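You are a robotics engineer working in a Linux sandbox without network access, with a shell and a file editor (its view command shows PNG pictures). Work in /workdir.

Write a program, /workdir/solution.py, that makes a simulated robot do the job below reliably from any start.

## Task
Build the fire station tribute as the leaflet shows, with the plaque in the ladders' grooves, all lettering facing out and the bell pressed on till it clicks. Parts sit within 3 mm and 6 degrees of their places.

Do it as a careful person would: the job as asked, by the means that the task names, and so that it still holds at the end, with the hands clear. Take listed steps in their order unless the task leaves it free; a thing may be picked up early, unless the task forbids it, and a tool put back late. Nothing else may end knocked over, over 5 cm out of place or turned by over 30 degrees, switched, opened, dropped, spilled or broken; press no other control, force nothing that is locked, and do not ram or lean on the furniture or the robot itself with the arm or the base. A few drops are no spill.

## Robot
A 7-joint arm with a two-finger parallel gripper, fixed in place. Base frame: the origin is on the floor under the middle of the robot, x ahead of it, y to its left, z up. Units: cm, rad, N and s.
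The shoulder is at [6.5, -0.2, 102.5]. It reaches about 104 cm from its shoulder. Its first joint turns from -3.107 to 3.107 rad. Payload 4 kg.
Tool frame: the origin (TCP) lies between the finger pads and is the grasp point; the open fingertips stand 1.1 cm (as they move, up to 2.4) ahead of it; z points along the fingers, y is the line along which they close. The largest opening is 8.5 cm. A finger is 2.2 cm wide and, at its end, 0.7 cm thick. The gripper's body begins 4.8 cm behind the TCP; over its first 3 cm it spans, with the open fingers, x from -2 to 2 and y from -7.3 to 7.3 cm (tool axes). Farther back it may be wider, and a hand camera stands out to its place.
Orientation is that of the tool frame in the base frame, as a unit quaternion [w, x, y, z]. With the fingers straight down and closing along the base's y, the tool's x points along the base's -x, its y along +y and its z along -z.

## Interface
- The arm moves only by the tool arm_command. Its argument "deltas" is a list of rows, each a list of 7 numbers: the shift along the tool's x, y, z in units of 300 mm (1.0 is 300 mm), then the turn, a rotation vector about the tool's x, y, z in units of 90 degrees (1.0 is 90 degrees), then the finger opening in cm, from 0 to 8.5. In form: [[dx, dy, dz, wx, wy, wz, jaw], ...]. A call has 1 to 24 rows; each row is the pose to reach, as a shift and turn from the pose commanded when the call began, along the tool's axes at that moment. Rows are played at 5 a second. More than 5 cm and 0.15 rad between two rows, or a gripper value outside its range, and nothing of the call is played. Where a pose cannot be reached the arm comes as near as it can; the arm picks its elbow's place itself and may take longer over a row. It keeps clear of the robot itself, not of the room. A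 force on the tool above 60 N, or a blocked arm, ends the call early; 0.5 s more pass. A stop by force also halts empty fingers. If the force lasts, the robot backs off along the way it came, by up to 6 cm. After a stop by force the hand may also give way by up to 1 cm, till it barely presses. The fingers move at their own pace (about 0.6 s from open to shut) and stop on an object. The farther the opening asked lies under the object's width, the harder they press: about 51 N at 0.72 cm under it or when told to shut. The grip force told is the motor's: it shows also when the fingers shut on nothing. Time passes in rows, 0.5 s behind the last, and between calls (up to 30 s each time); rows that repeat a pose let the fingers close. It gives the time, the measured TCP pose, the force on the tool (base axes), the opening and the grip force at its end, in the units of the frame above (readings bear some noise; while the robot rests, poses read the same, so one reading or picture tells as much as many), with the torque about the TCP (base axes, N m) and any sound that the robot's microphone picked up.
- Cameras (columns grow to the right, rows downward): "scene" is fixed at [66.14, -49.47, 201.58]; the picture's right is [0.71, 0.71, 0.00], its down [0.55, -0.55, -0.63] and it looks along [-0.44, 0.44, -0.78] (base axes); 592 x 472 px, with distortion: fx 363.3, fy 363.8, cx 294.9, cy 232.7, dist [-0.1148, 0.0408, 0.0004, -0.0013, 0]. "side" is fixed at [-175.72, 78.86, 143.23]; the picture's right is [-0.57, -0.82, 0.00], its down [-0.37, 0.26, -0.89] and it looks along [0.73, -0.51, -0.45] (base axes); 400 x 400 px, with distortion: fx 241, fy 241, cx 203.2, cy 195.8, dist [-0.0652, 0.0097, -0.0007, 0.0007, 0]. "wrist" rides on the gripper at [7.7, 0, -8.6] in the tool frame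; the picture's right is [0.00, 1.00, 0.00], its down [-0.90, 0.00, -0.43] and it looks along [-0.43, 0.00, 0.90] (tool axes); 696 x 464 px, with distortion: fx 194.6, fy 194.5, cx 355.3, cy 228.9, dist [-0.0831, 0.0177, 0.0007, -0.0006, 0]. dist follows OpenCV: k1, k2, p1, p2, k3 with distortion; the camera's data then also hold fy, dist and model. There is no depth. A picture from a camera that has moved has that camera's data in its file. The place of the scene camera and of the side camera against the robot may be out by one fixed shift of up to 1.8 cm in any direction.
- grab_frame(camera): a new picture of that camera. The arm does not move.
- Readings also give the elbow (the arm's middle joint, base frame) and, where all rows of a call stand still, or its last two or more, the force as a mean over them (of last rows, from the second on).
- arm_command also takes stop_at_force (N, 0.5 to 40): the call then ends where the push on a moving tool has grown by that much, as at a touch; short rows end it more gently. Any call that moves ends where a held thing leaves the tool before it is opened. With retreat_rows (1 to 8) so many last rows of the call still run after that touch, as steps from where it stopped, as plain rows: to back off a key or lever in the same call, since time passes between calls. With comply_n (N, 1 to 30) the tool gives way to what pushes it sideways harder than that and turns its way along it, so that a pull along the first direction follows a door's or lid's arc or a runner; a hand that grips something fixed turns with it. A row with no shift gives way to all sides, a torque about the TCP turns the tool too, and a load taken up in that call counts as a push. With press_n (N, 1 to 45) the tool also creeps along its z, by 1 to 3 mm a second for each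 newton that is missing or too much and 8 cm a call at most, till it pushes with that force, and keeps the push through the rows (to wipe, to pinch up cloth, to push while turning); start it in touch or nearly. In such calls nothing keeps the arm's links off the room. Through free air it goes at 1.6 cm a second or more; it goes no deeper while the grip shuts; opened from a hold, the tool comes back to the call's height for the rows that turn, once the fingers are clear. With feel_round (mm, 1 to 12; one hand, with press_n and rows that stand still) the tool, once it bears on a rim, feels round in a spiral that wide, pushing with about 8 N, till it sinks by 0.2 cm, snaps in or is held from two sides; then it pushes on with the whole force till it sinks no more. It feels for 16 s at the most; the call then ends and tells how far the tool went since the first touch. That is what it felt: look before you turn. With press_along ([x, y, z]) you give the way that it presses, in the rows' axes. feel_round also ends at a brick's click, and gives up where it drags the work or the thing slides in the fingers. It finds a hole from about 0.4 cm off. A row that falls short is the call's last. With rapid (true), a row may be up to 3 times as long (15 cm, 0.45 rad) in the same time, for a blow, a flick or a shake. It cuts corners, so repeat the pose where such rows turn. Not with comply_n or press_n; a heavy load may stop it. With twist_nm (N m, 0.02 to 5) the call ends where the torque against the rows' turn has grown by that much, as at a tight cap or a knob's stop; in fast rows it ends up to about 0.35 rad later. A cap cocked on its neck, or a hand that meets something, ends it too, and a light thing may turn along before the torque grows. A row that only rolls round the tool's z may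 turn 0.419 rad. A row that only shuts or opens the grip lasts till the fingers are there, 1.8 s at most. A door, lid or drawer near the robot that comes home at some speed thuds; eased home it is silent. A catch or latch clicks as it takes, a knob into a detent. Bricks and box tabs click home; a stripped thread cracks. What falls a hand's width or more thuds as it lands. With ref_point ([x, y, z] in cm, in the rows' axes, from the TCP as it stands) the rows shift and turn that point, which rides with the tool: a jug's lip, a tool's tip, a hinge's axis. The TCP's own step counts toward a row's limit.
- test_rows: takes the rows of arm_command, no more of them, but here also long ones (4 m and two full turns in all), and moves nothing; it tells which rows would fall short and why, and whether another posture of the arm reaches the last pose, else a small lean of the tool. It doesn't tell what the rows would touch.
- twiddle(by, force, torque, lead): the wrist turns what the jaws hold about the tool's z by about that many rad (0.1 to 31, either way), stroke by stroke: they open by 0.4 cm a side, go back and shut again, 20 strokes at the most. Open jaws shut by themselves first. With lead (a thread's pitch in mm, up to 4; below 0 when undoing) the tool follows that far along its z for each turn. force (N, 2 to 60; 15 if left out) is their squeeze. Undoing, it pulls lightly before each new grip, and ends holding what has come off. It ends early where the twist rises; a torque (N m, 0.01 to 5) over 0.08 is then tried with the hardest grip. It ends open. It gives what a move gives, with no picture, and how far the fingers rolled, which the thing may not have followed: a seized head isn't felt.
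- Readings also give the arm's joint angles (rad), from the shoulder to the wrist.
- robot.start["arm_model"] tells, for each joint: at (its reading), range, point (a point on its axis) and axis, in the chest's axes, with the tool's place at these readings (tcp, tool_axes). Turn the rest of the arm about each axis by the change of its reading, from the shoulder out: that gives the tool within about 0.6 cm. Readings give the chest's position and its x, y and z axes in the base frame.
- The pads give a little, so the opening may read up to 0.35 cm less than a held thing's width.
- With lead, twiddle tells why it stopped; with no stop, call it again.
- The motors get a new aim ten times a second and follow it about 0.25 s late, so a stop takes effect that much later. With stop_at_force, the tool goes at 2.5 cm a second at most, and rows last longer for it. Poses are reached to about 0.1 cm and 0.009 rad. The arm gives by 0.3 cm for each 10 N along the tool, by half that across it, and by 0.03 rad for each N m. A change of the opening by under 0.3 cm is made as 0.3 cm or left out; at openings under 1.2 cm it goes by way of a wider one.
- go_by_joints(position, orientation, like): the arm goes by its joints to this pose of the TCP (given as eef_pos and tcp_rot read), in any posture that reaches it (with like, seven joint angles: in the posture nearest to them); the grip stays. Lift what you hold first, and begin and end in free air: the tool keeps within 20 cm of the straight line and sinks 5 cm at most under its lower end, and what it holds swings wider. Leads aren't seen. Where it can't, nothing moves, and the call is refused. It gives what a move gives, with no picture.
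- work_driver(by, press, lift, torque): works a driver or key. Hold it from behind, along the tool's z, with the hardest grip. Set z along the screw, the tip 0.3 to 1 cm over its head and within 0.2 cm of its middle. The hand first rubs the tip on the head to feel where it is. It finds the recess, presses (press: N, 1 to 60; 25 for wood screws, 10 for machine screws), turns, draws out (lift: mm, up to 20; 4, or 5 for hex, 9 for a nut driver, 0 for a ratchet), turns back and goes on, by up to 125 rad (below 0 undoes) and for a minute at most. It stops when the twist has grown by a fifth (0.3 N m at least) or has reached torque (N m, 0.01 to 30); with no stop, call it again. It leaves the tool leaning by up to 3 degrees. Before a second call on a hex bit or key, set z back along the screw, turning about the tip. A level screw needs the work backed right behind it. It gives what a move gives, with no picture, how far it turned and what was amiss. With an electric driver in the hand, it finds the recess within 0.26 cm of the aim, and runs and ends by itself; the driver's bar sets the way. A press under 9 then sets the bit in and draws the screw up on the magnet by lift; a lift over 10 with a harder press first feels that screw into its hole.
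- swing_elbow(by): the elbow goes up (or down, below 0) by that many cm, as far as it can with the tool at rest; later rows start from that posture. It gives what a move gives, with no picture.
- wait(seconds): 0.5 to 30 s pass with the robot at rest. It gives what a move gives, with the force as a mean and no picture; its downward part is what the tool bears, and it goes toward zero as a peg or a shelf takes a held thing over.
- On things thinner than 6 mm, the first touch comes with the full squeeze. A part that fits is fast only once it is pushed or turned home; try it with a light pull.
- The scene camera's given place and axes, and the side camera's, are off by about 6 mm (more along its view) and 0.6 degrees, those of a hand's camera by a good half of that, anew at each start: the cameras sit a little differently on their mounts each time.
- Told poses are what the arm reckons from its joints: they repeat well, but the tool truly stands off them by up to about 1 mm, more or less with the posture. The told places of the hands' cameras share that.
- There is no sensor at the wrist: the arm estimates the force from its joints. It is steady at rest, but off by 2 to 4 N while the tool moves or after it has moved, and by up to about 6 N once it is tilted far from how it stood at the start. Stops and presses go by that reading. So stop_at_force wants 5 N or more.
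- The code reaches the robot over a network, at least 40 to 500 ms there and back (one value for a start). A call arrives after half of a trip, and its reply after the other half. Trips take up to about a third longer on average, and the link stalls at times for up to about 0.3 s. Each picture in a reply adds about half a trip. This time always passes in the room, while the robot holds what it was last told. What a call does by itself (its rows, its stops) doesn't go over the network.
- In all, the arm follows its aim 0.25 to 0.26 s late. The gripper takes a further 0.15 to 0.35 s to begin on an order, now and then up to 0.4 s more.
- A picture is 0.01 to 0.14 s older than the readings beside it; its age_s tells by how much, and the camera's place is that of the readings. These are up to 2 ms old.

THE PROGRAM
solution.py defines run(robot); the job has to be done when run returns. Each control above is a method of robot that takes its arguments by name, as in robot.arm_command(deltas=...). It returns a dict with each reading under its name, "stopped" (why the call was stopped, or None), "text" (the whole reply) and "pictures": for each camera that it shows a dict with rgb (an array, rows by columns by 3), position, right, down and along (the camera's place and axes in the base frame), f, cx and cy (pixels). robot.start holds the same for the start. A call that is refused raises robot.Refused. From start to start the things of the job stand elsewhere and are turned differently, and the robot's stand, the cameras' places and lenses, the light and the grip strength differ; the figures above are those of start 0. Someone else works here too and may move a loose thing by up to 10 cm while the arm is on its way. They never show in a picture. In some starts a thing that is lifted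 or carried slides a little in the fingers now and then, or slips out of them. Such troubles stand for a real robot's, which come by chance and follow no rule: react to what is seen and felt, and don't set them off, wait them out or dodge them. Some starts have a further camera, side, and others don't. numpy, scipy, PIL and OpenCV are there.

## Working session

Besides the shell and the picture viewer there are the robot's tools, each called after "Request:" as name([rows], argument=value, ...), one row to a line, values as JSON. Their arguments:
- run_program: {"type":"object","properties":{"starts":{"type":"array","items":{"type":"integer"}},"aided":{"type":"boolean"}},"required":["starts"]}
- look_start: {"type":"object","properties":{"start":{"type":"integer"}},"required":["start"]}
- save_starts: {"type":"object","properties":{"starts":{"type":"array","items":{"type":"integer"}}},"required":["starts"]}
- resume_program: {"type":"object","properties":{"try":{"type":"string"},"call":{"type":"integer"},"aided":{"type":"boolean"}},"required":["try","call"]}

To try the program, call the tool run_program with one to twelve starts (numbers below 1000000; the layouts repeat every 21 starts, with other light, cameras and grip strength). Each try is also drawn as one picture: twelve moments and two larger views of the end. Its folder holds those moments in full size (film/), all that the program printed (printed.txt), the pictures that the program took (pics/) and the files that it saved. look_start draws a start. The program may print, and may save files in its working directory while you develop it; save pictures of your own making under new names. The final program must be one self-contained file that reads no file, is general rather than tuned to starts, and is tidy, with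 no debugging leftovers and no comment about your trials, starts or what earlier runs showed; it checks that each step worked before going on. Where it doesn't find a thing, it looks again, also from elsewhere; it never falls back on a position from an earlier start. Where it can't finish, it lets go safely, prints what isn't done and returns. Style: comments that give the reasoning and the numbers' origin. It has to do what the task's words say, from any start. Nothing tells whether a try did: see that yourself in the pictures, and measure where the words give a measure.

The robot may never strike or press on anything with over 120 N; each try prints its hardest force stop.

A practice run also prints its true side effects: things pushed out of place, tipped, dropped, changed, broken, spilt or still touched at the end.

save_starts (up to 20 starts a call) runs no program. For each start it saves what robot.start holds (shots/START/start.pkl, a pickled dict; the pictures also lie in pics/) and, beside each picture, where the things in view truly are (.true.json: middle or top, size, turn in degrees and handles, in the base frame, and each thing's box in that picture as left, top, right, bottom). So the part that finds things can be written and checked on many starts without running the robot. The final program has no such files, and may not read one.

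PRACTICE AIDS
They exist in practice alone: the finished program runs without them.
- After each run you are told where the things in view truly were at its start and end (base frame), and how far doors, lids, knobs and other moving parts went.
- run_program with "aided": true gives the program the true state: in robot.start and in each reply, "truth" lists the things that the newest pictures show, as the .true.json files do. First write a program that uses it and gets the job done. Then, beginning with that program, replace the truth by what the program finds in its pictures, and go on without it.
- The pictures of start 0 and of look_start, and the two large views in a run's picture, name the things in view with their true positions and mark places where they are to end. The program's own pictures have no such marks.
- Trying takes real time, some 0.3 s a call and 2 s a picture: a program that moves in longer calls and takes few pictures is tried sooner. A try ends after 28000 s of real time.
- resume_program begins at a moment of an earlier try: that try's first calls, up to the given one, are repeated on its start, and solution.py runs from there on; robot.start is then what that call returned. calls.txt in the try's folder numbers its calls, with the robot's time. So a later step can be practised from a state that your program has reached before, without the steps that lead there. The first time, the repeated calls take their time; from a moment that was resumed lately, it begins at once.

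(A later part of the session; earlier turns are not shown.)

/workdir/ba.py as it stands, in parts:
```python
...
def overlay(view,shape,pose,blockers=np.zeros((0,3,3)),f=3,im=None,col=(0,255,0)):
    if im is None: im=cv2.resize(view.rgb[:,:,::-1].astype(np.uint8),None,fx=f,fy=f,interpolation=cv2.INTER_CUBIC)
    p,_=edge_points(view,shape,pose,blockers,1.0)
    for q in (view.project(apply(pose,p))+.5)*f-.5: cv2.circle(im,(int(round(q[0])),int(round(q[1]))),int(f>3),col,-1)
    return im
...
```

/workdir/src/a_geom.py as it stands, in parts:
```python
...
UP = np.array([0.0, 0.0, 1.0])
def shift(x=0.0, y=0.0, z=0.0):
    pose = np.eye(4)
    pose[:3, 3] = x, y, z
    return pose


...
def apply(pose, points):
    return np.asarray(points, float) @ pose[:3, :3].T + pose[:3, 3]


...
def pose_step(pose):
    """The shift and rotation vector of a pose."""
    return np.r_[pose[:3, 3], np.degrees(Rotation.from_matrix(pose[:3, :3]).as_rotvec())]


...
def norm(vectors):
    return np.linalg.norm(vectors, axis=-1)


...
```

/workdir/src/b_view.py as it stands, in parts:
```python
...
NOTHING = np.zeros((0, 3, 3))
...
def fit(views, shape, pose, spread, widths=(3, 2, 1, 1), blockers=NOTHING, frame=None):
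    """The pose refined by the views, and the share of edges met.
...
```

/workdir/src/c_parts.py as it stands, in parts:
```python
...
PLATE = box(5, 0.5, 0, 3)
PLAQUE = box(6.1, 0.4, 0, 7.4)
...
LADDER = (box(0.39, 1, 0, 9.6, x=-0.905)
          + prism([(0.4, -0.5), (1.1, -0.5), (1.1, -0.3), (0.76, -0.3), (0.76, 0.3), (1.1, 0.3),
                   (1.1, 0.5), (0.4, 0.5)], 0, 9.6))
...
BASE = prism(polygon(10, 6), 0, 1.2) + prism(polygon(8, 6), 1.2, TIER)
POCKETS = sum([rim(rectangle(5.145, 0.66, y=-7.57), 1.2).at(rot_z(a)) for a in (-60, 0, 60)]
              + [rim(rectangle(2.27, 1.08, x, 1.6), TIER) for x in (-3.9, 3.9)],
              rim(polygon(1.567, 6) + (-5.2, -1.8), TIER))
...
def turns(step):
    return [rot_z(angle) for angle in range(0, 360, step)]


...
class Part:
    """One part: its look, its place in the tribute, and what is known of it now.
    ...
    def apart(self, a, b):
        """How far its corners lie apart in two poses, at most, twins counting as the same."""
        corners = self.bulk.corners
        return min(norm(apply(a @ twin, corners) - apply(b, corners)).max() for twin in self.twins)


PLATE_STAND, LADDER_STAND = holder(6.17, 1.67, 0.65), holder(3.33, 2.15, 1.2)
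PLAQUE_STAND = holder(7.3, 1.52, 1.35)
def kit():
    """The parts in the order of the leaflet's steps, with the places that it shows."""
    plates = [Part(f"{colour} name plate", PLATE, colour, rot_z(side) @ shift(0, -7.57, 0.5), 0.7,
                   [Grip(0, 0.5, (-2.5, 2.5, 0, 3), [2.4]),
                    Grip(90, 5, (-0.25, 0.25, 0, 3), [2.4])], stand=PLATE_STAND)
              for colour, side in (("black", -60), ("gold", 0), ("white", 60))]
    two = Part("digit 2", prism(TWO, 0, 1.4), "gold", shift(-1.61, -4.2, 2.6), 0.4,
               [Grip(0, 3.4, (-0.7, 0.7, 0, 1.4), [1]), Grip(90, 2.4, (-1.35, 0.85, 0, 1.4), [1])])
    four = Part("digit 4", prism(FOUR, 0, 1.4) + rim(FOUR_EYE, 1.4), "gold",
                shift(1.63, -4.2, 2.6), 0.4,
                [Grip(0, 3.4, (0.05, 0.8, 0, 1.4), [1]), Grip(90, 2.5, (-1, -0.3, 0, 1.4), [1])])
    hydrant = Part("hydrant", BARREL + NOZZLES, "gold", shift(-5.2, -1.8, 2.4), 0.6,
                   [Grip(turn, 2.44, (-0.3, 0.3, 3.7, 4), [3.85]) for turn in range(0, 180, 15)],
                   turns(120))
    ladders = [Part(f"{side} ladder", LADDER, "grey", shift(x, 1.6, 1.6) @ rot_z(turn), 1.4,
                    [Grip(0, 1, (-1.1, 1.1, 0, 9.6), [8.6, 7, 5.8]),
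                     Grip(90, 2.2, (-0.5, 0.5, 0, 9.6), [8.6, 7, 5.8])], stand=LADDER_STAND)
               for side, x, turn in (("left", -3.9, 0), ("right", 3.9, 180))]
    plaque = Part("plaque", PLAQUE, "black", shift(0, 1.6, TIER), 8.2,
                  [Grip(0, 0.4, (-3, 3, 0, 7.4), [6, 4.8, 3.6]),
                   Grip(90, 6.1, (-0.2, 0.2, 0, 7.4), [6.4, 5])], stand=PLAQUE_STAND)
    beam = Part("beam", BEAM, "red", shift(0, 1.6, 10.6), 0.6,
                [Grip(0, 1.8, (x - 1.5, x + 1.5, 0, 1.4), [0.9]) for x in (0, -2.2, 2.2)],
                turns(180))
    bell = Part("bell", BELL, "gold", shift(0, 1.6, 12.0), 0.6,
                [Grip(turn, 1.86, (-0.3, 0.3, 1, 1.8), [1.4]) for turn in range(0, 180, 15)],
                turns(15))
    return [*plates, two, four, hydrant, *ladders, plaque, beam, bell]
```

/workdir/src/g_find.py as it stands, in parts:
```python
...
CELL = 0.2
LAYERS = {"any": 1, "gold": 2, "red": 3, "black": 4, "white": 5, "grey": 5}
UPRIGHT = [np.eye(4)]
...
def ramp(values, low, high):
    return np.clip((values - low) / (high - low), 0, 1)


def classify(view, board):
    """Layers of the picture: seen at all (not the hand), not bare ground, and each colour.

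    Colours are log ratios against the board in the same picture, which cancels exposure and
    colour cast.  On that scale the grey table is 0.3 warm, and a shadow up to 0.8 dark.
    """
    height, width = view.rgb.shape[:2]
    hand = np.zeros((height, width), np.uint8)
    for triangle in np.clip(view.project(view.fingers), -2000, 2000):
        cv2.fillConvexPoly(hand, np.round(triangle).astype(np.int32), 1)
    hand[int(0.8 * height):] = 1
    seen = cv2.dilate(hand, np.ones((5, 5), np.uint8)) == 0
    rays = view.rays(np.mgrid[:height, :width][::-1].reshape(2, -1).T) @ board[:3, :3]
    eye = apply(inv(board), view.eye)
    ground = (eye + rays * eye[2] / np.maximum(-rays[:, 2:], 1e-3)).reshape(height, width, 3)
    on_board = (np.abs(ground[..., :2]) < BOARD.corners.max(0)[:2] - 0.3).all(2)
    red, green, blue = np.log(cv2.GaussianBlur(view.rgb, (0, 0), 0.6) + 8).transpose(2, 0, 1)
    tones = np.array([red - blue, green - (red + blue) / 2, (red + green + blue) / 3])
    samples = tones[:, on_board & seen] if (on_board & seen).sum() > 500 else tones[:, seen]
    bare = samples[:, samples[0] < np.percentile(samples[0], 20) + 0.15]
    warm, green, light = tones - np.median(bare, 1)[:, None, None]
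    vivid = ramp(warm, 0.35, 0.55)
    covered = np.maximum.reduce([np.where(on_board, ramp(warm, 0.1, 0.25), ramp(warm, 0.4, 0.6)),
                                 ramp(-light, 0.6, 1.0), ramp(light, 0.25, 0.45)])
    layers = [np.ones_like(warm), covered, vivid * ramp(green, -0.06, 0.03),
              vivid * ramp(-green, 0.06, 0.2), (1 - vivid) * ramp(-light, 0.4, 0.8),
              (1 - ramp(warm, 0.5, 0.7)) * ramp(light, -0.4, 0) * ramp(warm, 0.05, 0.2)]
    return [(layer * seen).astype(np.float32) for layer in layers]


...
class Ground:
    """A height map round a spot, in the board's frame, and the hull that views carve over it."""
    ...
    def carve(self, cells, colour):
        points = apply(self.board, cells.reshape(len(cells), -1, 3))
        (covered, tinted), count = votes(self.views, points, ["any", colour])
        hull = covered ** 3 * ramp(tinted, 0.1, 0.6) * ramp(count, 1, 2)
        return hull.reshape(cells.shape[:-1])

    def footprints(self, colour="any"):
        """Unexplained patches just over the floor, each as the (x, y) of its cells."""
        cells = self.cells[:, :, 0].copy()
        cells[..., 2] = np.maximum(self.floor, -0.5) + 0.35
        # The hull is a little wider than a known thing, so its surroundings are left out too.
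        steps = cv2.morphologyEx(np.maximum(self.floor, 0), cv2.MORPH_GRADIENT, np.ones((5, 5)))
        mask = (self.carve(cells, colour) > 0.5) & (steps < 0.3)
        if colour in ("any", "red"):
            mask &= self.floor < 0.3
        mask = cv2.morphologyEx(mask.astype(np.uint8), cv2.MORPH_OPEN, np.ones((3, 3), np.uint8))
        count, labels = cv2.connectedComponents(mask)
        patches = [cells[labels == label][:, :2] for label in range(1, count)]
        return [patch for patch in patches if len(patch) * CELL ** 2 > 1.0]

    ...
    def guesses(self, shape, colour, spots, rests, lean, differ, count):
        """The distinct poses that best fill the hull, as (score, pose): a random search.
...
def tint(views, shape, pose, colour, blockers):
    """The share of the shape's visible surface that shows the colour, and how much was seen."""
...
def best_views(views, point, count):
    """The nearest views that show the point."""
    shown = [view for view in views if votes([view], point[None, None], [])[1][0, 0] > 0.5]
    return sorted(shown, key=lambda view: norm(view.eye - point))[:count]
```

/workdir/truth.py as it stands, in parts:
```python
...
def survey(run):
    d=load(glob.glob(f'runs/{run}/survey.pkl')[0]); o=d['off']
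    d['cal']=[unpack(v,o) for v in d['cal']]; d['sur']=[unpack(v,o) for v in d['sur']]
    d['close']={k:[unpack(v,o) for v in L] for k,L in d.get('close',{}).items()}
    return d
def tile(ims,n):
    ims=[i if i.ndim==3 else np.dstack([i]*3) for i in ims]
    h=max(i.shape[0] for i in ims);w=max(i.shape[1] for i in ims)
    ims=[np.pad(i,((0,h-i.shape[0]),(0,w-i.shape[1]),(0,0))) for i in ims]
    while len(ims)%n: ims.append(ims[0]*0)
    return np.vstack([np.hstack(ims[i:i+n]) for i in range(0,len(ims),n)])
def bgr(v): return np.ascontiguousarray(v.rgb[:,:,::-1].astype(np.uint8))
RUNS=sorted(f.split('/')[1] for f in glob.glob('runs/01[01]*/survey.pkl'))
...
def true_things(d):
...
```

```bash
cd /workdir; cat dev.py truth.py t10.py exp2.py exp3.py mk.sh
```

```text
import glob,pickle,json,sys
for f in sorted(glob.glob('/workdir/src/*.py')): exec(compile(open(f).read(),f,'exec'))
def load(f): return pickle.load(open(f,'rb'))
np.set_printoptions(precision=3,suppress=True,linewidth=170)
from dev import *
def truth_of(s):
    T={}
    for c in ['scene','wrist','side']:
        try:
            for t in json.load(open(f'shots/{s}/pics/000_{c}.true.json'))['things']: T[(t['name'],tuple(t['centre']))]=t
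        except Exception as e: pass
    b=[t for t in T.values() if 'finished' in t['name']][0]
    B=shift(*b['centre'][:2],74.9)@rot_z(-45)@shift(-21.5,4)
    return B,list(T.values())
def unpack(d,off):
    v=View.__new__(View); v.__dict__.update(d); v.rgb=v.rgb.astype(np.float32); v.camera=v.told@off; return v
def survey(run):
    d=load(glob.glob(f'runs/{run}/survey.pkl')[0]); o=d['off']
    d['cal']=[unpack(v,o) for v in d['cal']]; d['sur']=[unpack(v,o) for v in d['sur']]
    d['close']={k:[unpack(v,o) for v in L] for k,L in d.get('close',{}).items()}
    return d
def tile(ims,n):
    ims=[i if i.ndim==3 else np.dstack([i]*3) for i in ims]
    h=max(i.shape[0] for i in ims);w=max(i.shape[1] for i in ims)
    ims=[np.pad(i,((0,h-i.shape[0]),(0,w-i.shape[1]),(0,0))) for i in ims]
    while len(ims)%n: ims.append(ims[0]*0)
    return np.vstack([np.hstack(ims[i:i+n]) for i in range(0,len(ims),n)])
def bgr(v): return np.ascontiguousarray(v.rgb[:,:,::-1].astype(np.uint8))
RUNS=sorted(f.split('/')[1] for f in glob.glob('runs/01[01]*/survey.pkl'))
SHAPES={'name plate':PLATE,'plaque':PLAQUE,'beam':BEAM,'bell':BELL,'hydrant':BARREL,'grooved':LADDER,'two':prism(TWO,0,1.4),'four':prism(FOUR,0,1.4),'large red':BASE}
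def true_things(d):
    out=[]
    for t in d['truth']:
        for k,sh in SHAPES.items():
            if k in t['name']:
                p=shift(*t['centre'][:2],74.9)@rot_z(t['yaw'])
                if k=='hydrant': p=p@shift(0,.16)
                if not any(n==t['name'] and norm(q[:3,3]-p[:3,3])<1 for n,_,q,_ in out): out.append((t['name'],sh,p,t['tilt']))
    return out
def render(v,sh,pose):
    m=np.zeros(v.rgb.shape[:2],np.uint8)
    T=apply(pose,sh.triangles) if isinstance(sh,Shape) else sh
    for t in v.project(T): 
        if np.abs(t).max()<3000: cv2.fillConvexPoly(m,np.round(t*16).astype(np.int32),1,shift=4)
    return m
from truth import *
import time
def tri(things): return np.concatenate([NOTHING]+[apply(p,s.triangles) for s,p in things])
for r in RUNS[:int(sys.argv[1])]:
    d=survey(r); B=d['base']; t=time.time(); V=d['sur']; TT=true_things(d)
    board=B@shift(0,-4)
    board,met=fit(V,BOARD,board,[1,1,0,0,0,2],(6,4,2,1),apply(B,BASE.triangles)); print(r,'board',pose_step(inv(B)@board),round(met,2))
    for v in V: v.layers=classify(v,board)
    things=[(BASE,B)]
    F=Ground(V,board,things,(0,0),(41,19),0).footprints()
    print(len(F),round(time.time()-t,1))
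    parts=kit(); P={p.name:p for p in parts}
    kinds=[('plate',PLATE_STAND,PLATE_STAND+PLATE,'gold',turns(180)),('ladder',LADDER_STAND,LADDER_STAND+LADDER,'gold',turns(360)),('plaque',PLAQUE_STAND,PLAQUE_STAND+PLAQUE,'gold',turns(180))]
    kinds+=[(n,P[n].shape,P[n].shape,P[n].colour,P[n].twins) for n in ('digit 2','digit 4','hydrant','beam','bell')]
    for f in F:
        c=f.mean(0); w=apply(board,[*c,0]); tn=min(TT,key=lambda t:norm(t[2][:3,3]-w))
        vs=best_views(V,w+UP,6)
        G=Ground(vs,board,things,c,np.abs(f-c).max(0)+3,6.5); o=''
        for n,gs,sh,col,tw in kinds:
            K=Part(n,gs,col,None,0,[],tw)
            gu=G.guesses(gs,col,f,UPRIGHT,0,lambda a,b:K.apart(a,b)>1,6)
            res=[]
            for sc,p in gu:
                if sc<max(.25,gu[0][0]-.2): continue
                q,met=fit(vs[:4],sh,p,[.3,.3,0,0,0,8],(3,2,1),tri(things)); res.append((met,sc,q))
            if res:
                res.sort(key=lambda r:-r[0]); m,sc,q=res[0]; sec=[x[0] for x in res if K.apart(x[2],q)>1]
                o+=f' {n[-5:]}:{sc:.2f}/{m:.2f}({sec[0] if sec else 0:.2f})'
        print(f'{tn[0][-12:]:12s} {tn[3]}',o)
    print(round(time.time()-t,1))


def run(robot):
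    import pickle
    np.set_printoptions(precision=2,suppress=True,linewidth=170)
    a=Arm(robot)
    B=shift(45.45,35.56,74.9)@rot_z(-45)
    def tip(gap): return 1.1+np.sqrt(5.75**2-(gap/2-0.57)**2)-4.4
    def snap(name):
        o=robot.grab_frame(camera='wrist')
        pickle.dump(dict(pic=o['pictures']['wrist'],truth=o.get('truth'),pose=a.pose,gap=a.gap),open(name+'.pkl','wb'))
        return o
    def lift(p,z):
        q=p.copy(); q[2,3]=74.9+z; return q
    def tell(key):
        tr=robot.grab_frame(camera='scene')['truth']
        tr=tr['things'] if isinstance(tr,dict) else tr
        for t in tr:
            if key in t['name'] or 'base' in t['name']: print('    true',t['name'],apply(inv(B),t['centre']),t['yaw']+45,t['tilt'],np.array(t['foot_top_z'])-74.9)
    def job(name,key,src,dst,G,width,top,mouth,clear=.6):
        # src,dst: part poses in the board frame, dst at the pocket's mouth
        print('==',name)
        opts=[G,G@rot_z(180)]
        G=min(opts,key=lambda g:max(abs(unfold(B@src@g)[5]),abs(unfold(B@dst@g)[5])))
        P=B@src@G; Q=B@dst@G
        a.jaw=min(8.5,width+2*clear)
        a.move(lift(a.aim,top),lift(P,top),shift(0,0,3)@P)
        snap(name+'_pre')
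        a.move(P,stride=1)
        a.grip(0); g=a.gap; snap(name+'_grip')
        rel=inv(a.pose)@B@src; Q=B@dst@inv(G@inv(G))@G
        a.move(shift(0,0,2)@P,stride=1)
        a.move(lift(P,top),lift(Q,top),shift(0,0,1)@Q)
        a.move(shift(0,0,.3)@Q)
        snap(name+'_hover')
        print('  gap',g,a.gap,'err',pose_step(inv(shift(0,0,.3)@Q)@a.pose),a.force)
        a.move(shift(0,0,-mouth-.3)@a.pose,stride=.25,stop_at_force=6)
        print('  down',pose_step(inv(Q)@a.pose),a.force,a.stopped,a.reply.get('sound'))
        if Q[2,3]-a.pose[2,3]<.2:
            a.play([a.aim]*2,press_n=10,feel_round=3)
            print('  feel',pose_step(inv(Q)@a.pose),a.force,a.stopped,'|',a.text[:400])
        snap(name+'_in')
        if name=='bell':
            a.play([a.aim]*15,press_n=45); print('  press',pose_step(inv(Q)@a.pose),a.force,a.stopped,a.reply.keys(),a.text)
        a.grip(width+.7)
        a.move(shift(0,0,3)@a.aim,stride=1)
        snap(name+'_out')
        tell(key)
    def g(z,w,yaw=0,x=0,y=0): return upright(x,y,z+tip(w),yaw)
    a.move(lift(a.aim,24))
    for name,v,ang in (('black',1,-60),('gold',-13,0),('white',-6,60)):
        job(name,name+' name',shift(-22.5,v,0),rot_z(ang)@shift(0,-7.57,1.2),g(2.5,.5),.5,14,.65)
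    job('two','two',inv(B)@shift(19.2,54.1,74.9)@rot_z(-128),shift(-1.61,-4.2,3),g(.75,3.4),3.4,12,.7)
    job('four','four',inv(B)@shift(32.9,45.2,74.9)@rot_z(-144),shift(1.63,-4.2,3),g(.75,3.4,x=.4),3.4,12,.7)
    job('hyd','hydrant',inv(B)@shift(15.8,48.6,74.9)@rot_z(-177)@shift(0,.15,0),shift(-5.2,-1.8,3),g(3.35,2.44),2.44,15,1.2,1)
    job('ladl','ladder',shift(17.5,5,0),shift(-3.9,1.6,3),g(7.8,1),1,22,1.8)
    job('ladr','ladder',shift(25,5,0),shift(3.9,1.6,3)@rot_z(180),g(7.8,1),1,22,1.8)
    job('plaque','plaque',shift(21.5,-4,0),shift(0,1.6,11.2),g(5.4,.4),.4,21,9)
    job('beam','beam',inv(B)@shift(52.4,9.3,74.9)@rot_z(-105),shift(0,1.6,11.2),g(.3,1.8),1.8,17,1)
    job('bell','bell',inv(B)@shift(62.4,11.2,74.9)@rot_z(-45),shift(0,1.6,12.7),g(.9,1.9),1.9,19,1,1.2)
    a.move(lift(a.aim,24))


def run(robot):
    import pickle
    np.set_printoptions(precision=2,suppress=True,linewidth=170)
    arm=Arm(robot)
    arm.unwind()
    base=find_base(arm)
    cal=calibration_views(arm,base)
    off,base2,met=calibrate(cal,base)
    print('cal',pose_step(off),pose_step(base2),round(met,2))
    arm.move(look_pose(base2[:3,3],15))
    T={}
    grab=robot.grab_frame
    def spy(**k):
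        o=grab(**k); tr=o['truth']; tr=tr['things'] if isinstance(tr,dict) else tr
        for t in tr: T[t['name'],tuple(t['centre'])]=t
        return o
    arm.robot=type('R',(),dict(grab_frame=staticmethod(spy),arm_command=staticmethod(robot.arm_command),start=robot.start))
    sur=survey_views(arm,base2)
    def pack(v): return dict(v.__dict__,rgb=v.rgb.astype(np.uint8))
    first=list(T.values()); close={}
    for t in first:
        if any(k in t['name'] for k in ('number','hydrant')):
            p=np.array([*t['centre'][:2],74.9]); close[t['name']]=[]
            for r,s in ((-4,0),(5,11),(5,-11)):
                arm.move(look_pose(p+apply(rot_z(heading(p-SHOULDER)),[r,s,0]),12.5))
                close[t['name']].append(pack(arm.picture()))
    pickle.dump(dict(cal=[pack(v) for v in cal],sur=[pack(v) for v in sur],close=close,off=off,base=base2,rough=base,truth=first,later=list(T.values()),fix=arm.fix),open('survey.pkl','wb'))
#!/bin/bash
cat src/*.py $1 > solution.py
```

```bash
cd /workdir; python - <<'E'
from truth import *
d=survey(RUNS[0]); print(RUNS)
cv2.imwrite('pics/tmp.png',tile([bgr(v) for v in d['sur']],3)[::1,::1])
for t in d['truth']: print(t['name'],t['centre'],t['yaw'],t['tilt'])
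E
cat tab.py; cat ba.py | head -80
```

```text
['010_start2', '011_start10', '011_start13', '011_start15', '011_start17', '011_start24', '011_start39', '011_start5']
black name plate [33.8, 62.8, 76.4] -45.0 0
gold name plate [23.9, 52.9, 76.4] -45.0 0
white name plate [28.8, 57.8, 76.4] -45.0 0
gold number two block [19.1, 59.8, 75.6] 109.0 0
gold number four block [24.7, 40.6, 75.3] -28.0 30
grooved model ladder [64.9, 37.3, 79.7] -45.0 0
grooved model ladder [70.2, 32.0, 79.7] -45.0 0
finished plaque [61.4, 28.2, 78.6] -45.0 0
red top beam [44.6, 31.1, 75.9] -70.0 0
yellow model hydrant [32.8, 71.8, 77.6] -147.0 0
gold model bell [55.5, 18.0, 76.3] 95.0 0
blue project board [46.2, 43.4, 75.1] -45.0 0
large red hexagon base [49.0, 46.2, 76.4] -45.0 0
small red hexagon [16.5, 91.4, 74.8] -45.0 0
black packet [23.2, 97.4, 74.9] -42.0 0
white tub [31.9, 100.7, 75.1] -45.0 0
leaflet [66.7, 67.7, 87.3] -40.0 0
import json,pickle,numpy as np
for s in range(20):
    d=pickle.load(open(f'shots/{s}/start.pkl','rb'))
    T={}
    for c in ['scene','wrist','side']:
        try: 
            for t in json.load(open(f'shots/{s}/pics/000_{c}.true.json'))['things']: T[(t['name'],tuple(t['centre']))]=t
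        except Exception as e: print(e)
    b=[t for t in T.values() if 'finished' in t['name']][0]
    a=np.radians(b['yaw']);R=np.array([[np.cos(a),np.sin(a)],[-np.sin(a),np.cos(a)]])
    c=np.array(b['centre'][:2])-R.T@[21.5,-4]
    print('==',s,d['eef_pos'],d['tcp_rot'],'base',c.round(1),b['centre'][2],b['yaw'], d['chest position'], [(k,v['rgb'].shape[:2],v['f']) for k,v in d['pictures'].items()])
    o=''
    for t in sorted(T.values(),key=lambda t:t['name']):
        p=R@(np.array(t['centre'][:2])-c)
        o+=f" {t['name'].replace('model ','').replace('number ','').replace('name ','')[:9]} {p[0]:.1f},{p[1]:.1f},{(t['yaw']-b['yaw']+180)%360-180:.0f};"
    print(o)
from dev import *
from scipy.optimize import least_squares
def overlay(view,shape,pose,blockers=np.zeros((0,3,3)),f=3,im=None,col=(0,255,0)):
    if im is None: im=cv2.resize(view.rgb[:,:,::-1].astype(np.uint8),None,fx=f,fy=f,interpolation=cv2.INTER_CUBIC)
    p,_=edge_points(view,shape,pose,blockers,1.0)
    for q in (view.project(apply(pose,p))+.5)*f-.5: cv2.circle(im,(int(round(q[0])),int(round(q[1]))),int(f>3),col,-1)
    return im
def dark_ok(view,pix):
    m=cv2.dilate((cv2.GaussianBlur(view.rgb,(0,0),1).max(2)<75).astype(np.uint8)&(np.abs(view.rgb[...,0]-view.rgb[...,1])<18),np.ones((9,9),np.uint8))
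    return m[np.round(pix[:,1]).astype(int),np.round(pix[:,0]).astype(int)]==0
def adjust(views,build,x0,sig,names,widths=(4,2.5,1.5,1,1),dark=True,verbose=True):
    """build(x) sets the cameras and returns (shape,pose). Topology must not change."""
    x=np.array(x0,float); x0=x.copy(); sig=np.array(sig,float)
    for w in widths:
        sh,pose=build(x); obs=[]
        for v in views:
            P,D=edge_points(v,sh,pose,np.zeros((0,3,3)))
            if len(P)==0: obs.append(None); continue
            a,b=sh.edges[:,0],sh.edges[:,1]; d=b-a
            t=((P[:,None]-a)*d).sum(2)/np.maximum((d*d).sum(1),1e-12); e=norm(P[:,None]-a-t[...,None]*d)+((t<0)|(t>1))
            own=e.argmin(1); t=t[np.arange(len(P)),own]
            pix,n,off,S=edge_profiles(v,apply(pose,P),D@pose[:3,:3].T,2*w+1)
            f,wt=edge_peaks(off,S,w)
            if dark: wt=wt*dark_ok(v,pix)
            obs.append((own,t,pix+n*f[:,None],n,wt))
        def res(x,split=False):
            sh,pose=build(x); r=[]
            for v,o in zip(views,obs):
                if o is None: r.append(np.zeros(0)); continue
                own,t,q,n,wt=o
                P=sh.edges[own,0]+(sh.edges[own,1]-sh.edges[own,0])*t[:,None]
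                r.append(((v.project(apply(pose,P))-q)*n).sum(1))
            return r if split else np.concatenate(r)
        W=np.concatenate([o[4] for o in obs if o is not None])
        for it in range(2):
            r=res(x); J=np.array([(res(x+1e-3*e)-r)/1e-3 for e in np.eye(len(x))]).T
            dx=np.zeros(len(x))
            for k in range(8):
                ww=W/(1+((r+J@dx)/(0.35*w))**2)/0.5**2
                H=J.T@(J*ww[:,None])+np.diag(1/sig**2)
                dx=-np.linalg.solve(H,J.T@(ww*r)+(x-x0)/sig**2)
            x+=dx
    r=res(x); 
    if verbose:
        print('med abs',np.median(np.abs(r[W>.3])), [round(float(np.median(np.abs(a[o[4]>.3]))),2) for a,o in zip(res(x,True),obs) if o is not None])
        sd=np.sqrt(np.diag(np.linalg.inv(H)))
        print('; '.join(f'{n}={a:.3f}±{s:.3f}' for n,a,s in zip(names,x,sd)))
    return x
def rect(view,pose,ur,vr,ppc):
    u=np.arange(ur[0],ur[1],1/ppc);v=np.arange(vr[1],vr[0],-1/ppc)
    P=np.stack(np.broadcast_arrays(u[None,:],v[:,None],0.0),-1)
    return view.sample(view.project(apply(pose,P)))[:,:,::-1].clip(0,255).astype(np.uint8)
def grid(im,ur,vr,ppc,step=1):
    im=im.copy()
    for u in np.arange(np.ceil(ur[0]),ur[1],step):
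        x=int(round((u-ur[0])*ppc)); cv2.putText(im,f'{u:g}',(x+2,12),0,.4,(0,255,0),1)
        for v in np.arange(np.ceil(vr[0]),vr[1],step):
            y=int(round((vr[1]-v)*ppc)); cv2.drawMarker(im,(x,y),(0,255,0),0,5,1)
    for v in np.arange(np.ceil(vr[0]),vr[1],step):
        y=int(round((vr[1]-v)*ppc)); cv2.putText(im,f'{v:g}',(2,y-2),0,.4,(0,255,0),1)
    return im
def tile(ims,n):
    h=max(i.shape[0] for i in ims);w=max(i.shape[1] for i in ims)
    ims=[np.pad(i,((0,h-i.shape[0]),(0,w-i.shape[1]),(0,0))) for i in ims]
    while len(ims)%n: ims.append(ims[0]*0)
    return np.vstack([np.hstack(ims[i:i+n]) for i in range(0,len(ims),n)])
def get6(n):
    M,B=load('cal6.pkl'); d=load(f'runs/006_start6/{n}.pkl'); v=View(d['pic']); v.camera=v.tool@M; v.gap=d['gap']; return v
def look(view,P,half,size=400,gain=1.0):
    """re-aimed pinhole crop round P with world-up upward"""
    z=unit(np.array(P)-view.eye); x=unit(np.cross(z,UP)); y=np.cross(z,x)
    pose=shift(*P); pose[:3,:3]=np.c_[x,-y,-z]
    return np.clip(rect(view,pose,(-half,half),(-half,half),size/2/half)[:size,:size]*gain,0,255).astype(np.uint8)
```

View /workdir/pics/tmp.png

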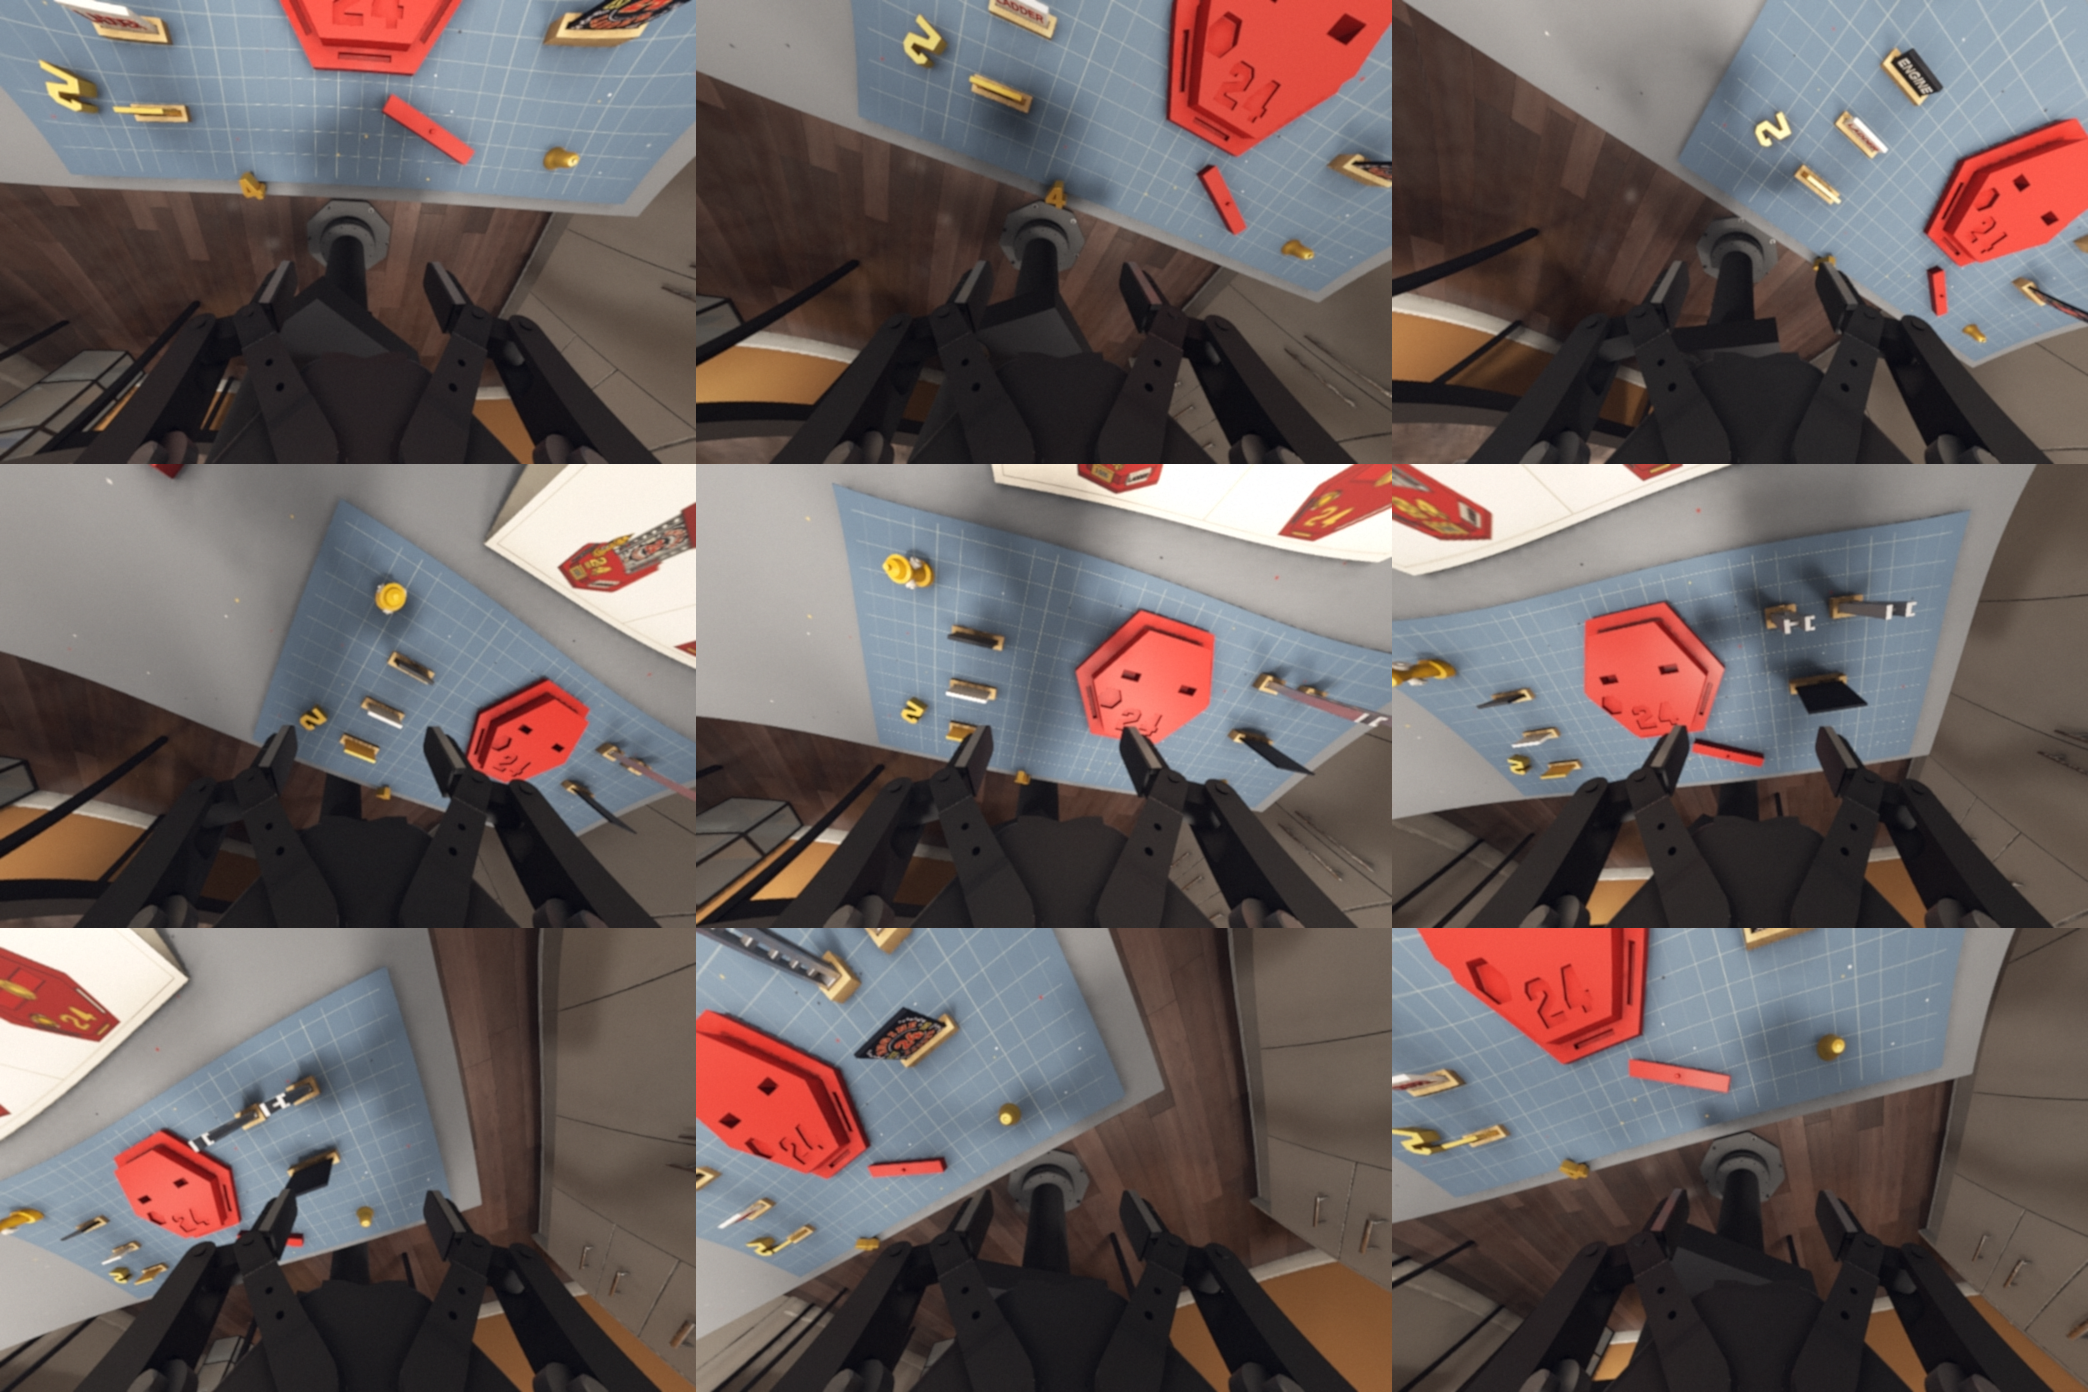

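```bash
cd /workdir; python - <<'E'
import re
s=open('src/g_find.py').read()
s=s.replace('''LAYERS = {"any": 1, "gold": 2, "red": 3, "black": 4, "white": 5, "grey": 5}''','''LAYERS = {"any": 1, "gold": 2, "red": 3, "black": 4, "white": 5, "not red": 6}''')
s=s.replace('''    layers = [np.ones_like(warm), covered, vivid * ramp(green, -0.06, 0.03),
              vivid * ramp(-green, 0.06, 0.2), (1 - vivid) * ramp(-light, 0.4, 0.8),
              (1 - ramp(warm, 0.5, 0.7)) * ramp(light, -0.4, 0) * ramp(warm, 0.05, 0.2)]
''','''    reddish = vivid * ramp(-green, 0.06, 0.2)
    layers = [np.ones_like(warm), covered, vivid * ramp(green, -0.06, 0.03), reddish,
              (1 - vivid) * ramp(-light, 0.4, 0.8),
              (1 - ramp(warm, 0.5, 0.7)) * ramp(light, -0.4, 0) * ramp(warm, 0.05, 0.2),
              covered * (1 - reddish)]
''')
s=s.replace('''    def footprints(self, colour="any"):''','''    def footprints(self):''')
s=s.replace('''        mask = (self.carve(cells, colour) > 0.5) & (steps < 0.3)
        if colour in ("any", "red"):
            mask &= self.floor < 0.3
''','''        mask = (steps < 0.3) & np.where(self.floor < 0.3, self.carve(cells, "any") > 0.5,
                                        self.carve(cells, "not red") > 0.7)
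''')
open('src/g_find.py','w').write(s)
s=open('src/c_parts.py').read()
s=s.replace('LADDER, "grey"','LADDER, "any"')
open('src/c_parts.py','w').write(s)
E
cat > t10.py <<'E'
from truth import *
import time
def tri(things): return np.concatenate([NOTHING]+[apply(p,s.triangles) for s,p in things])
for r in [RUNS[int(i)] for i in sys.argv[1:]]:
    d=survey(r); B=d['base']; t=time.time(); V=d['sur']; TT=true_things(d)
    board=B@shift(0,-4)
    for v in V: v.layers=classify(v,board)
    things=[(BASE,B)]
    F=Ground(V,board,things,(0,0),(41,19),0).footprints()
    print(r,len(F),round(time.time()-t,1))
    parts=kit(); P={p.name:p for p in parts}
    kinds=[('plate',PLATE_STAND+PLATE,'not red',turns(180)),('ladder',LADDER_STAND+LADDER,'not red',turns(360)),('plaque',PLAQUE_STAND+PLAQUE,'not red',turns(180))]
    kinds+=[(n,P[n].shape,'red' if n=='beam' else 'not red',P[n].twins) for n in ('digit 2','digit 4','hydrant','beam','bell')]
    for f in F:
        c=f.mean(0); w=apply(board,[*c,0]); tn=min(TT,key=lambda t:norm(t[2][:3,3]-w))
        vs=best_views(V,w+UP,6)
        G=Ground(vs,board,things,c,np.abs(f-c).max(0)+3,10.5); o=[]
        for n,sh,col,tw in kinds:
            K=Part(n,sh,col,None,0,[],tw)
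            gu=G.guesses(sh,col,f,UPRIGHT,0,lambda a,b:K.apart(a,b)>1,6)
            res=[]
            for sc,p in gu:
                if sc<max(.2,gu[0][0]-.2): continue
                q,met=fit(vs[:4],sh,p,[.3,.3,0,0,0,8],(3,2,1),tri(things)); res.append((met,sc,q))
            if res:
                res.sort(key=lambda r:-r[0]); m,sc,q=res[0]; sec=[x[0] for x in res if K.apart(x[2],q)>1]
                e=''
                if n=='plate': e=' '.join(f'{tint(vs,PLATE,q,k,tri(things+[(PLATE_STAND,q)]))[0]:.2f}' for k in ('black','gold','white'))
                o.append((m,f' {n[-5:]}:{sc:.2f}/{m:.2f}({sec[0] if sec else 0:.2f}) {e}'))
        print(f'{tn[0][:5]+tn[0][-10:]:15s} {tn[3]} {len(f)*.04:.0f}',*[x[1] for x in sorted(o)[::-1][:2]])
    print(round(time.time()-t,1))
E
python t10.py 0 1 2 3
```

```text
010_start2 11 0.8
gold  two block 0 9  git 2:0.67/0.67(0.38)   git 4:0.60/0.35(0.33) 
yelloel hydrant 0 7  drant:0.77/0.49(0.43)   git 4:0.50/0.33(0.28) 
gold name plate 0 12  plate:0.66/0.70(0.00) 0.00 0.93 0.18  laque:0.46/0.34(0.00) 
whitename plate 0 12  plate:0.65/0.67(0.00) 0.00 0.21 0.64  git 4:0.49/0.32(0.32) 
blackname plate 0 12  plate:0.54/0.52(0.00) 0.29 0.20 0.18  git 4:0.44/0.29(0.28) 
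gold four block 30 8  git 4:0.57/0.30(0.25)   git 2:0.58/0.22(0.21) 
red td top beam 0 24  beam:0.40/0.70(0.50) 
groovdel ladder 0 10  adder:0.36/0.52(0.42)   git 2:0.55/0.28(0.27) 
finished plaque 0 15  laque:0.61/0.52(0.28)   git 4:0.56/0.29(0.23) 
gold model bell 0 7  bell:0.71/0.54(0.00)   git 4:0.43/0.22(0.19) 
groovdel ladder 0 10  adder:0.44/0.52(0.27)   git 4:0.52/0.27(0.26) 
18.3
011_start10 13 0.6
gold name plate 0 15  beam:0.36/0.27(0.26)   plate:0.59/0.19(0.19) 0.28 0.00 0.00
gold name plate 0 13  plate:0.64/0.66(0.52) 0.00 0.93 0.09  git 4:0.44/0.48(0.42) 
whitename plate 0 13  plate:0.56/0.54(0.52) 0.00 0.13 0.69  git 4:0.41/0.33(0.26) 
gold  two block 0 12  git 2:0.57/0.64(0.37)   git 4:0.59/0.33(0.32) 
blackname plate 0 5
gold name plate 0 7  plate:0.60/0.20(0.19) 0.32 0.00 0.00  git 4:0.68/0.17(0.16) 
largexagon base 0 7  beam:0.27/0.15(0.10) 
gold model bell 0 6  bell:0.69/0.46(0.00)   git 2:0.40/0.32(0.24) 
gold four block 0 7  git 4:0.46/0.71(0.32)   git 2:0.44/0.35(0.32) 
red td top beam 0 44  beam:0.53/0.59(0.43)   laque:0.55/0.45(0.30) 
groovdel ladder 0 9  adder:0.34/0.35(0.31)   git 4:0.55/0.30(0.27) 
groovdel ladder 0 4  git 2:0.25/0.30(0.24)   git 4:0.31/0.27(0.26) 
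gold four block 0 1  plate:0.23/0.21(0.20) 0.16 0.10 0.03  git 2:0.30/0.16(0.14) 
20.3
011_start13 11 0.7
gold name plate 0 12  plate:0.64/0.73(0.54) 0.00 0.81 0.26  git 4:0.47/0.43(0.39) 
whitename plate 0 11  plate:0.56/0.78(0.54) 0.00 0.18 0.53  git 4:0.46/0.35(0.35) 
blackname plate 0 11  plate:0.55/0.61(0.00) 0.35 0.17 0.17  git 4:0.43/0.31(0.31) 
gold  two block 25 10  git 2:0.63/0.28(0.25)   git 4:0.55/0.27(0.25) 
yelloel hydrant 0 7  drant:0.73/0.49(0.43)   git 4:0.44/0.31(0.27) 
red td top beam 0 26  beam:0.41/0.78(0.59) 
groovdel ladder 0 9  adder:0.39/0.49(0.43)   git 2:0.53/0.33(0.29) 
finished plaque 0 16  laque:0.58/0.53(0.26)   git 4:0.54/0.29(0.26) 
gold four block 0 7  git 4:0.55/0.73(0.32)   bell:0.50/0.34(0.00) 
groovdel ladder 0 8  adder:0.41/0.53(0.42)   git 2:0.49/0.29(0.27) 
gold model bell 0 6  bell:0.71/0.51(0.00)   git 4:0.42/0.25(0.22) 
17.8
011_start15 11 0.6
yelloel hydrant 0 7  drant:0.77/0.65(0.58)   bell:0.57/0.33(0.30) 
gold name plate 0 12  plate:0.67/0.76(0.55) 0.00 0.79 0.35  git 4:0.47/0.38(0.36) 
whitename plate 0 11  plate:0.60/0.69(0.00) 0.00 0.21 0.66  bell:0.47/0.35(0.31) 
blackname plate 0 11  plate:0.55/0.53(0.37) 0.29 0.19 0.19  git 4:0.47/0.32(0.31) 
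gold  two block 0 9  git 2:0.64/0.69(0.40)   git 4:0.61/0.35(0.35) 
red td top beam 0 23  beam:0.54/0.77(0.55) 
groovdel ladder 0 9  adder:0.39/0.62(0.51)   git 4:0.50/0.32(0.28) 
finished plaque 0 15  laque:0.59/0.55(0.00)   plate:0.50/0.33(0.27) 0.38 0.26 0.05
groovdel ladder 0 10  adder:0.42/0.48(0.36)   git 4:0.49/0.33(0.29) 
gold four block 0 7  git 4:0.54/0.61(0.33)   git 2:0.47/0.27(0.27) 
gold model bell 0 7  bell:0.72/0.57(0.00)   git 2:0.38/0.29(0.25) 
17.5
```

```bash
cd /workdir; python - <<'E'
from truth import *
from ba import overlay
d=survey(RUNS[1]); B=d['base']; print(pose_step(B),pose_step(d['rough']),pose_step(d['off']))
print([ (t['name'],t['centre'],t['yaw']) for t in d['truth'] if 'hexagon base' in t['name'] or 'board' in t['name']])
ims=[overlay(v,BASE+POCKETS,B,f=1) for v in (d['sur'][0],d['sur'][4],d['sur'][7],d['cal'][0])]
cv2.imwrite('pics/tmp.png',tile(ims,2))
E
```

```text
[ 48.759  46.11   74.796  -0.001  -0.003 -44.718] [ 48.983  45.645  74.497  -0.     -0.    -44.821] [-0.208  0.04  -0.08   0.6   -0.092 -0.246]
[('blue project board', [46.2, 43.4, 75.1], -45.0), ('large red hexagon base', [49.0, 46.2, 76.4], -45.0)]
```

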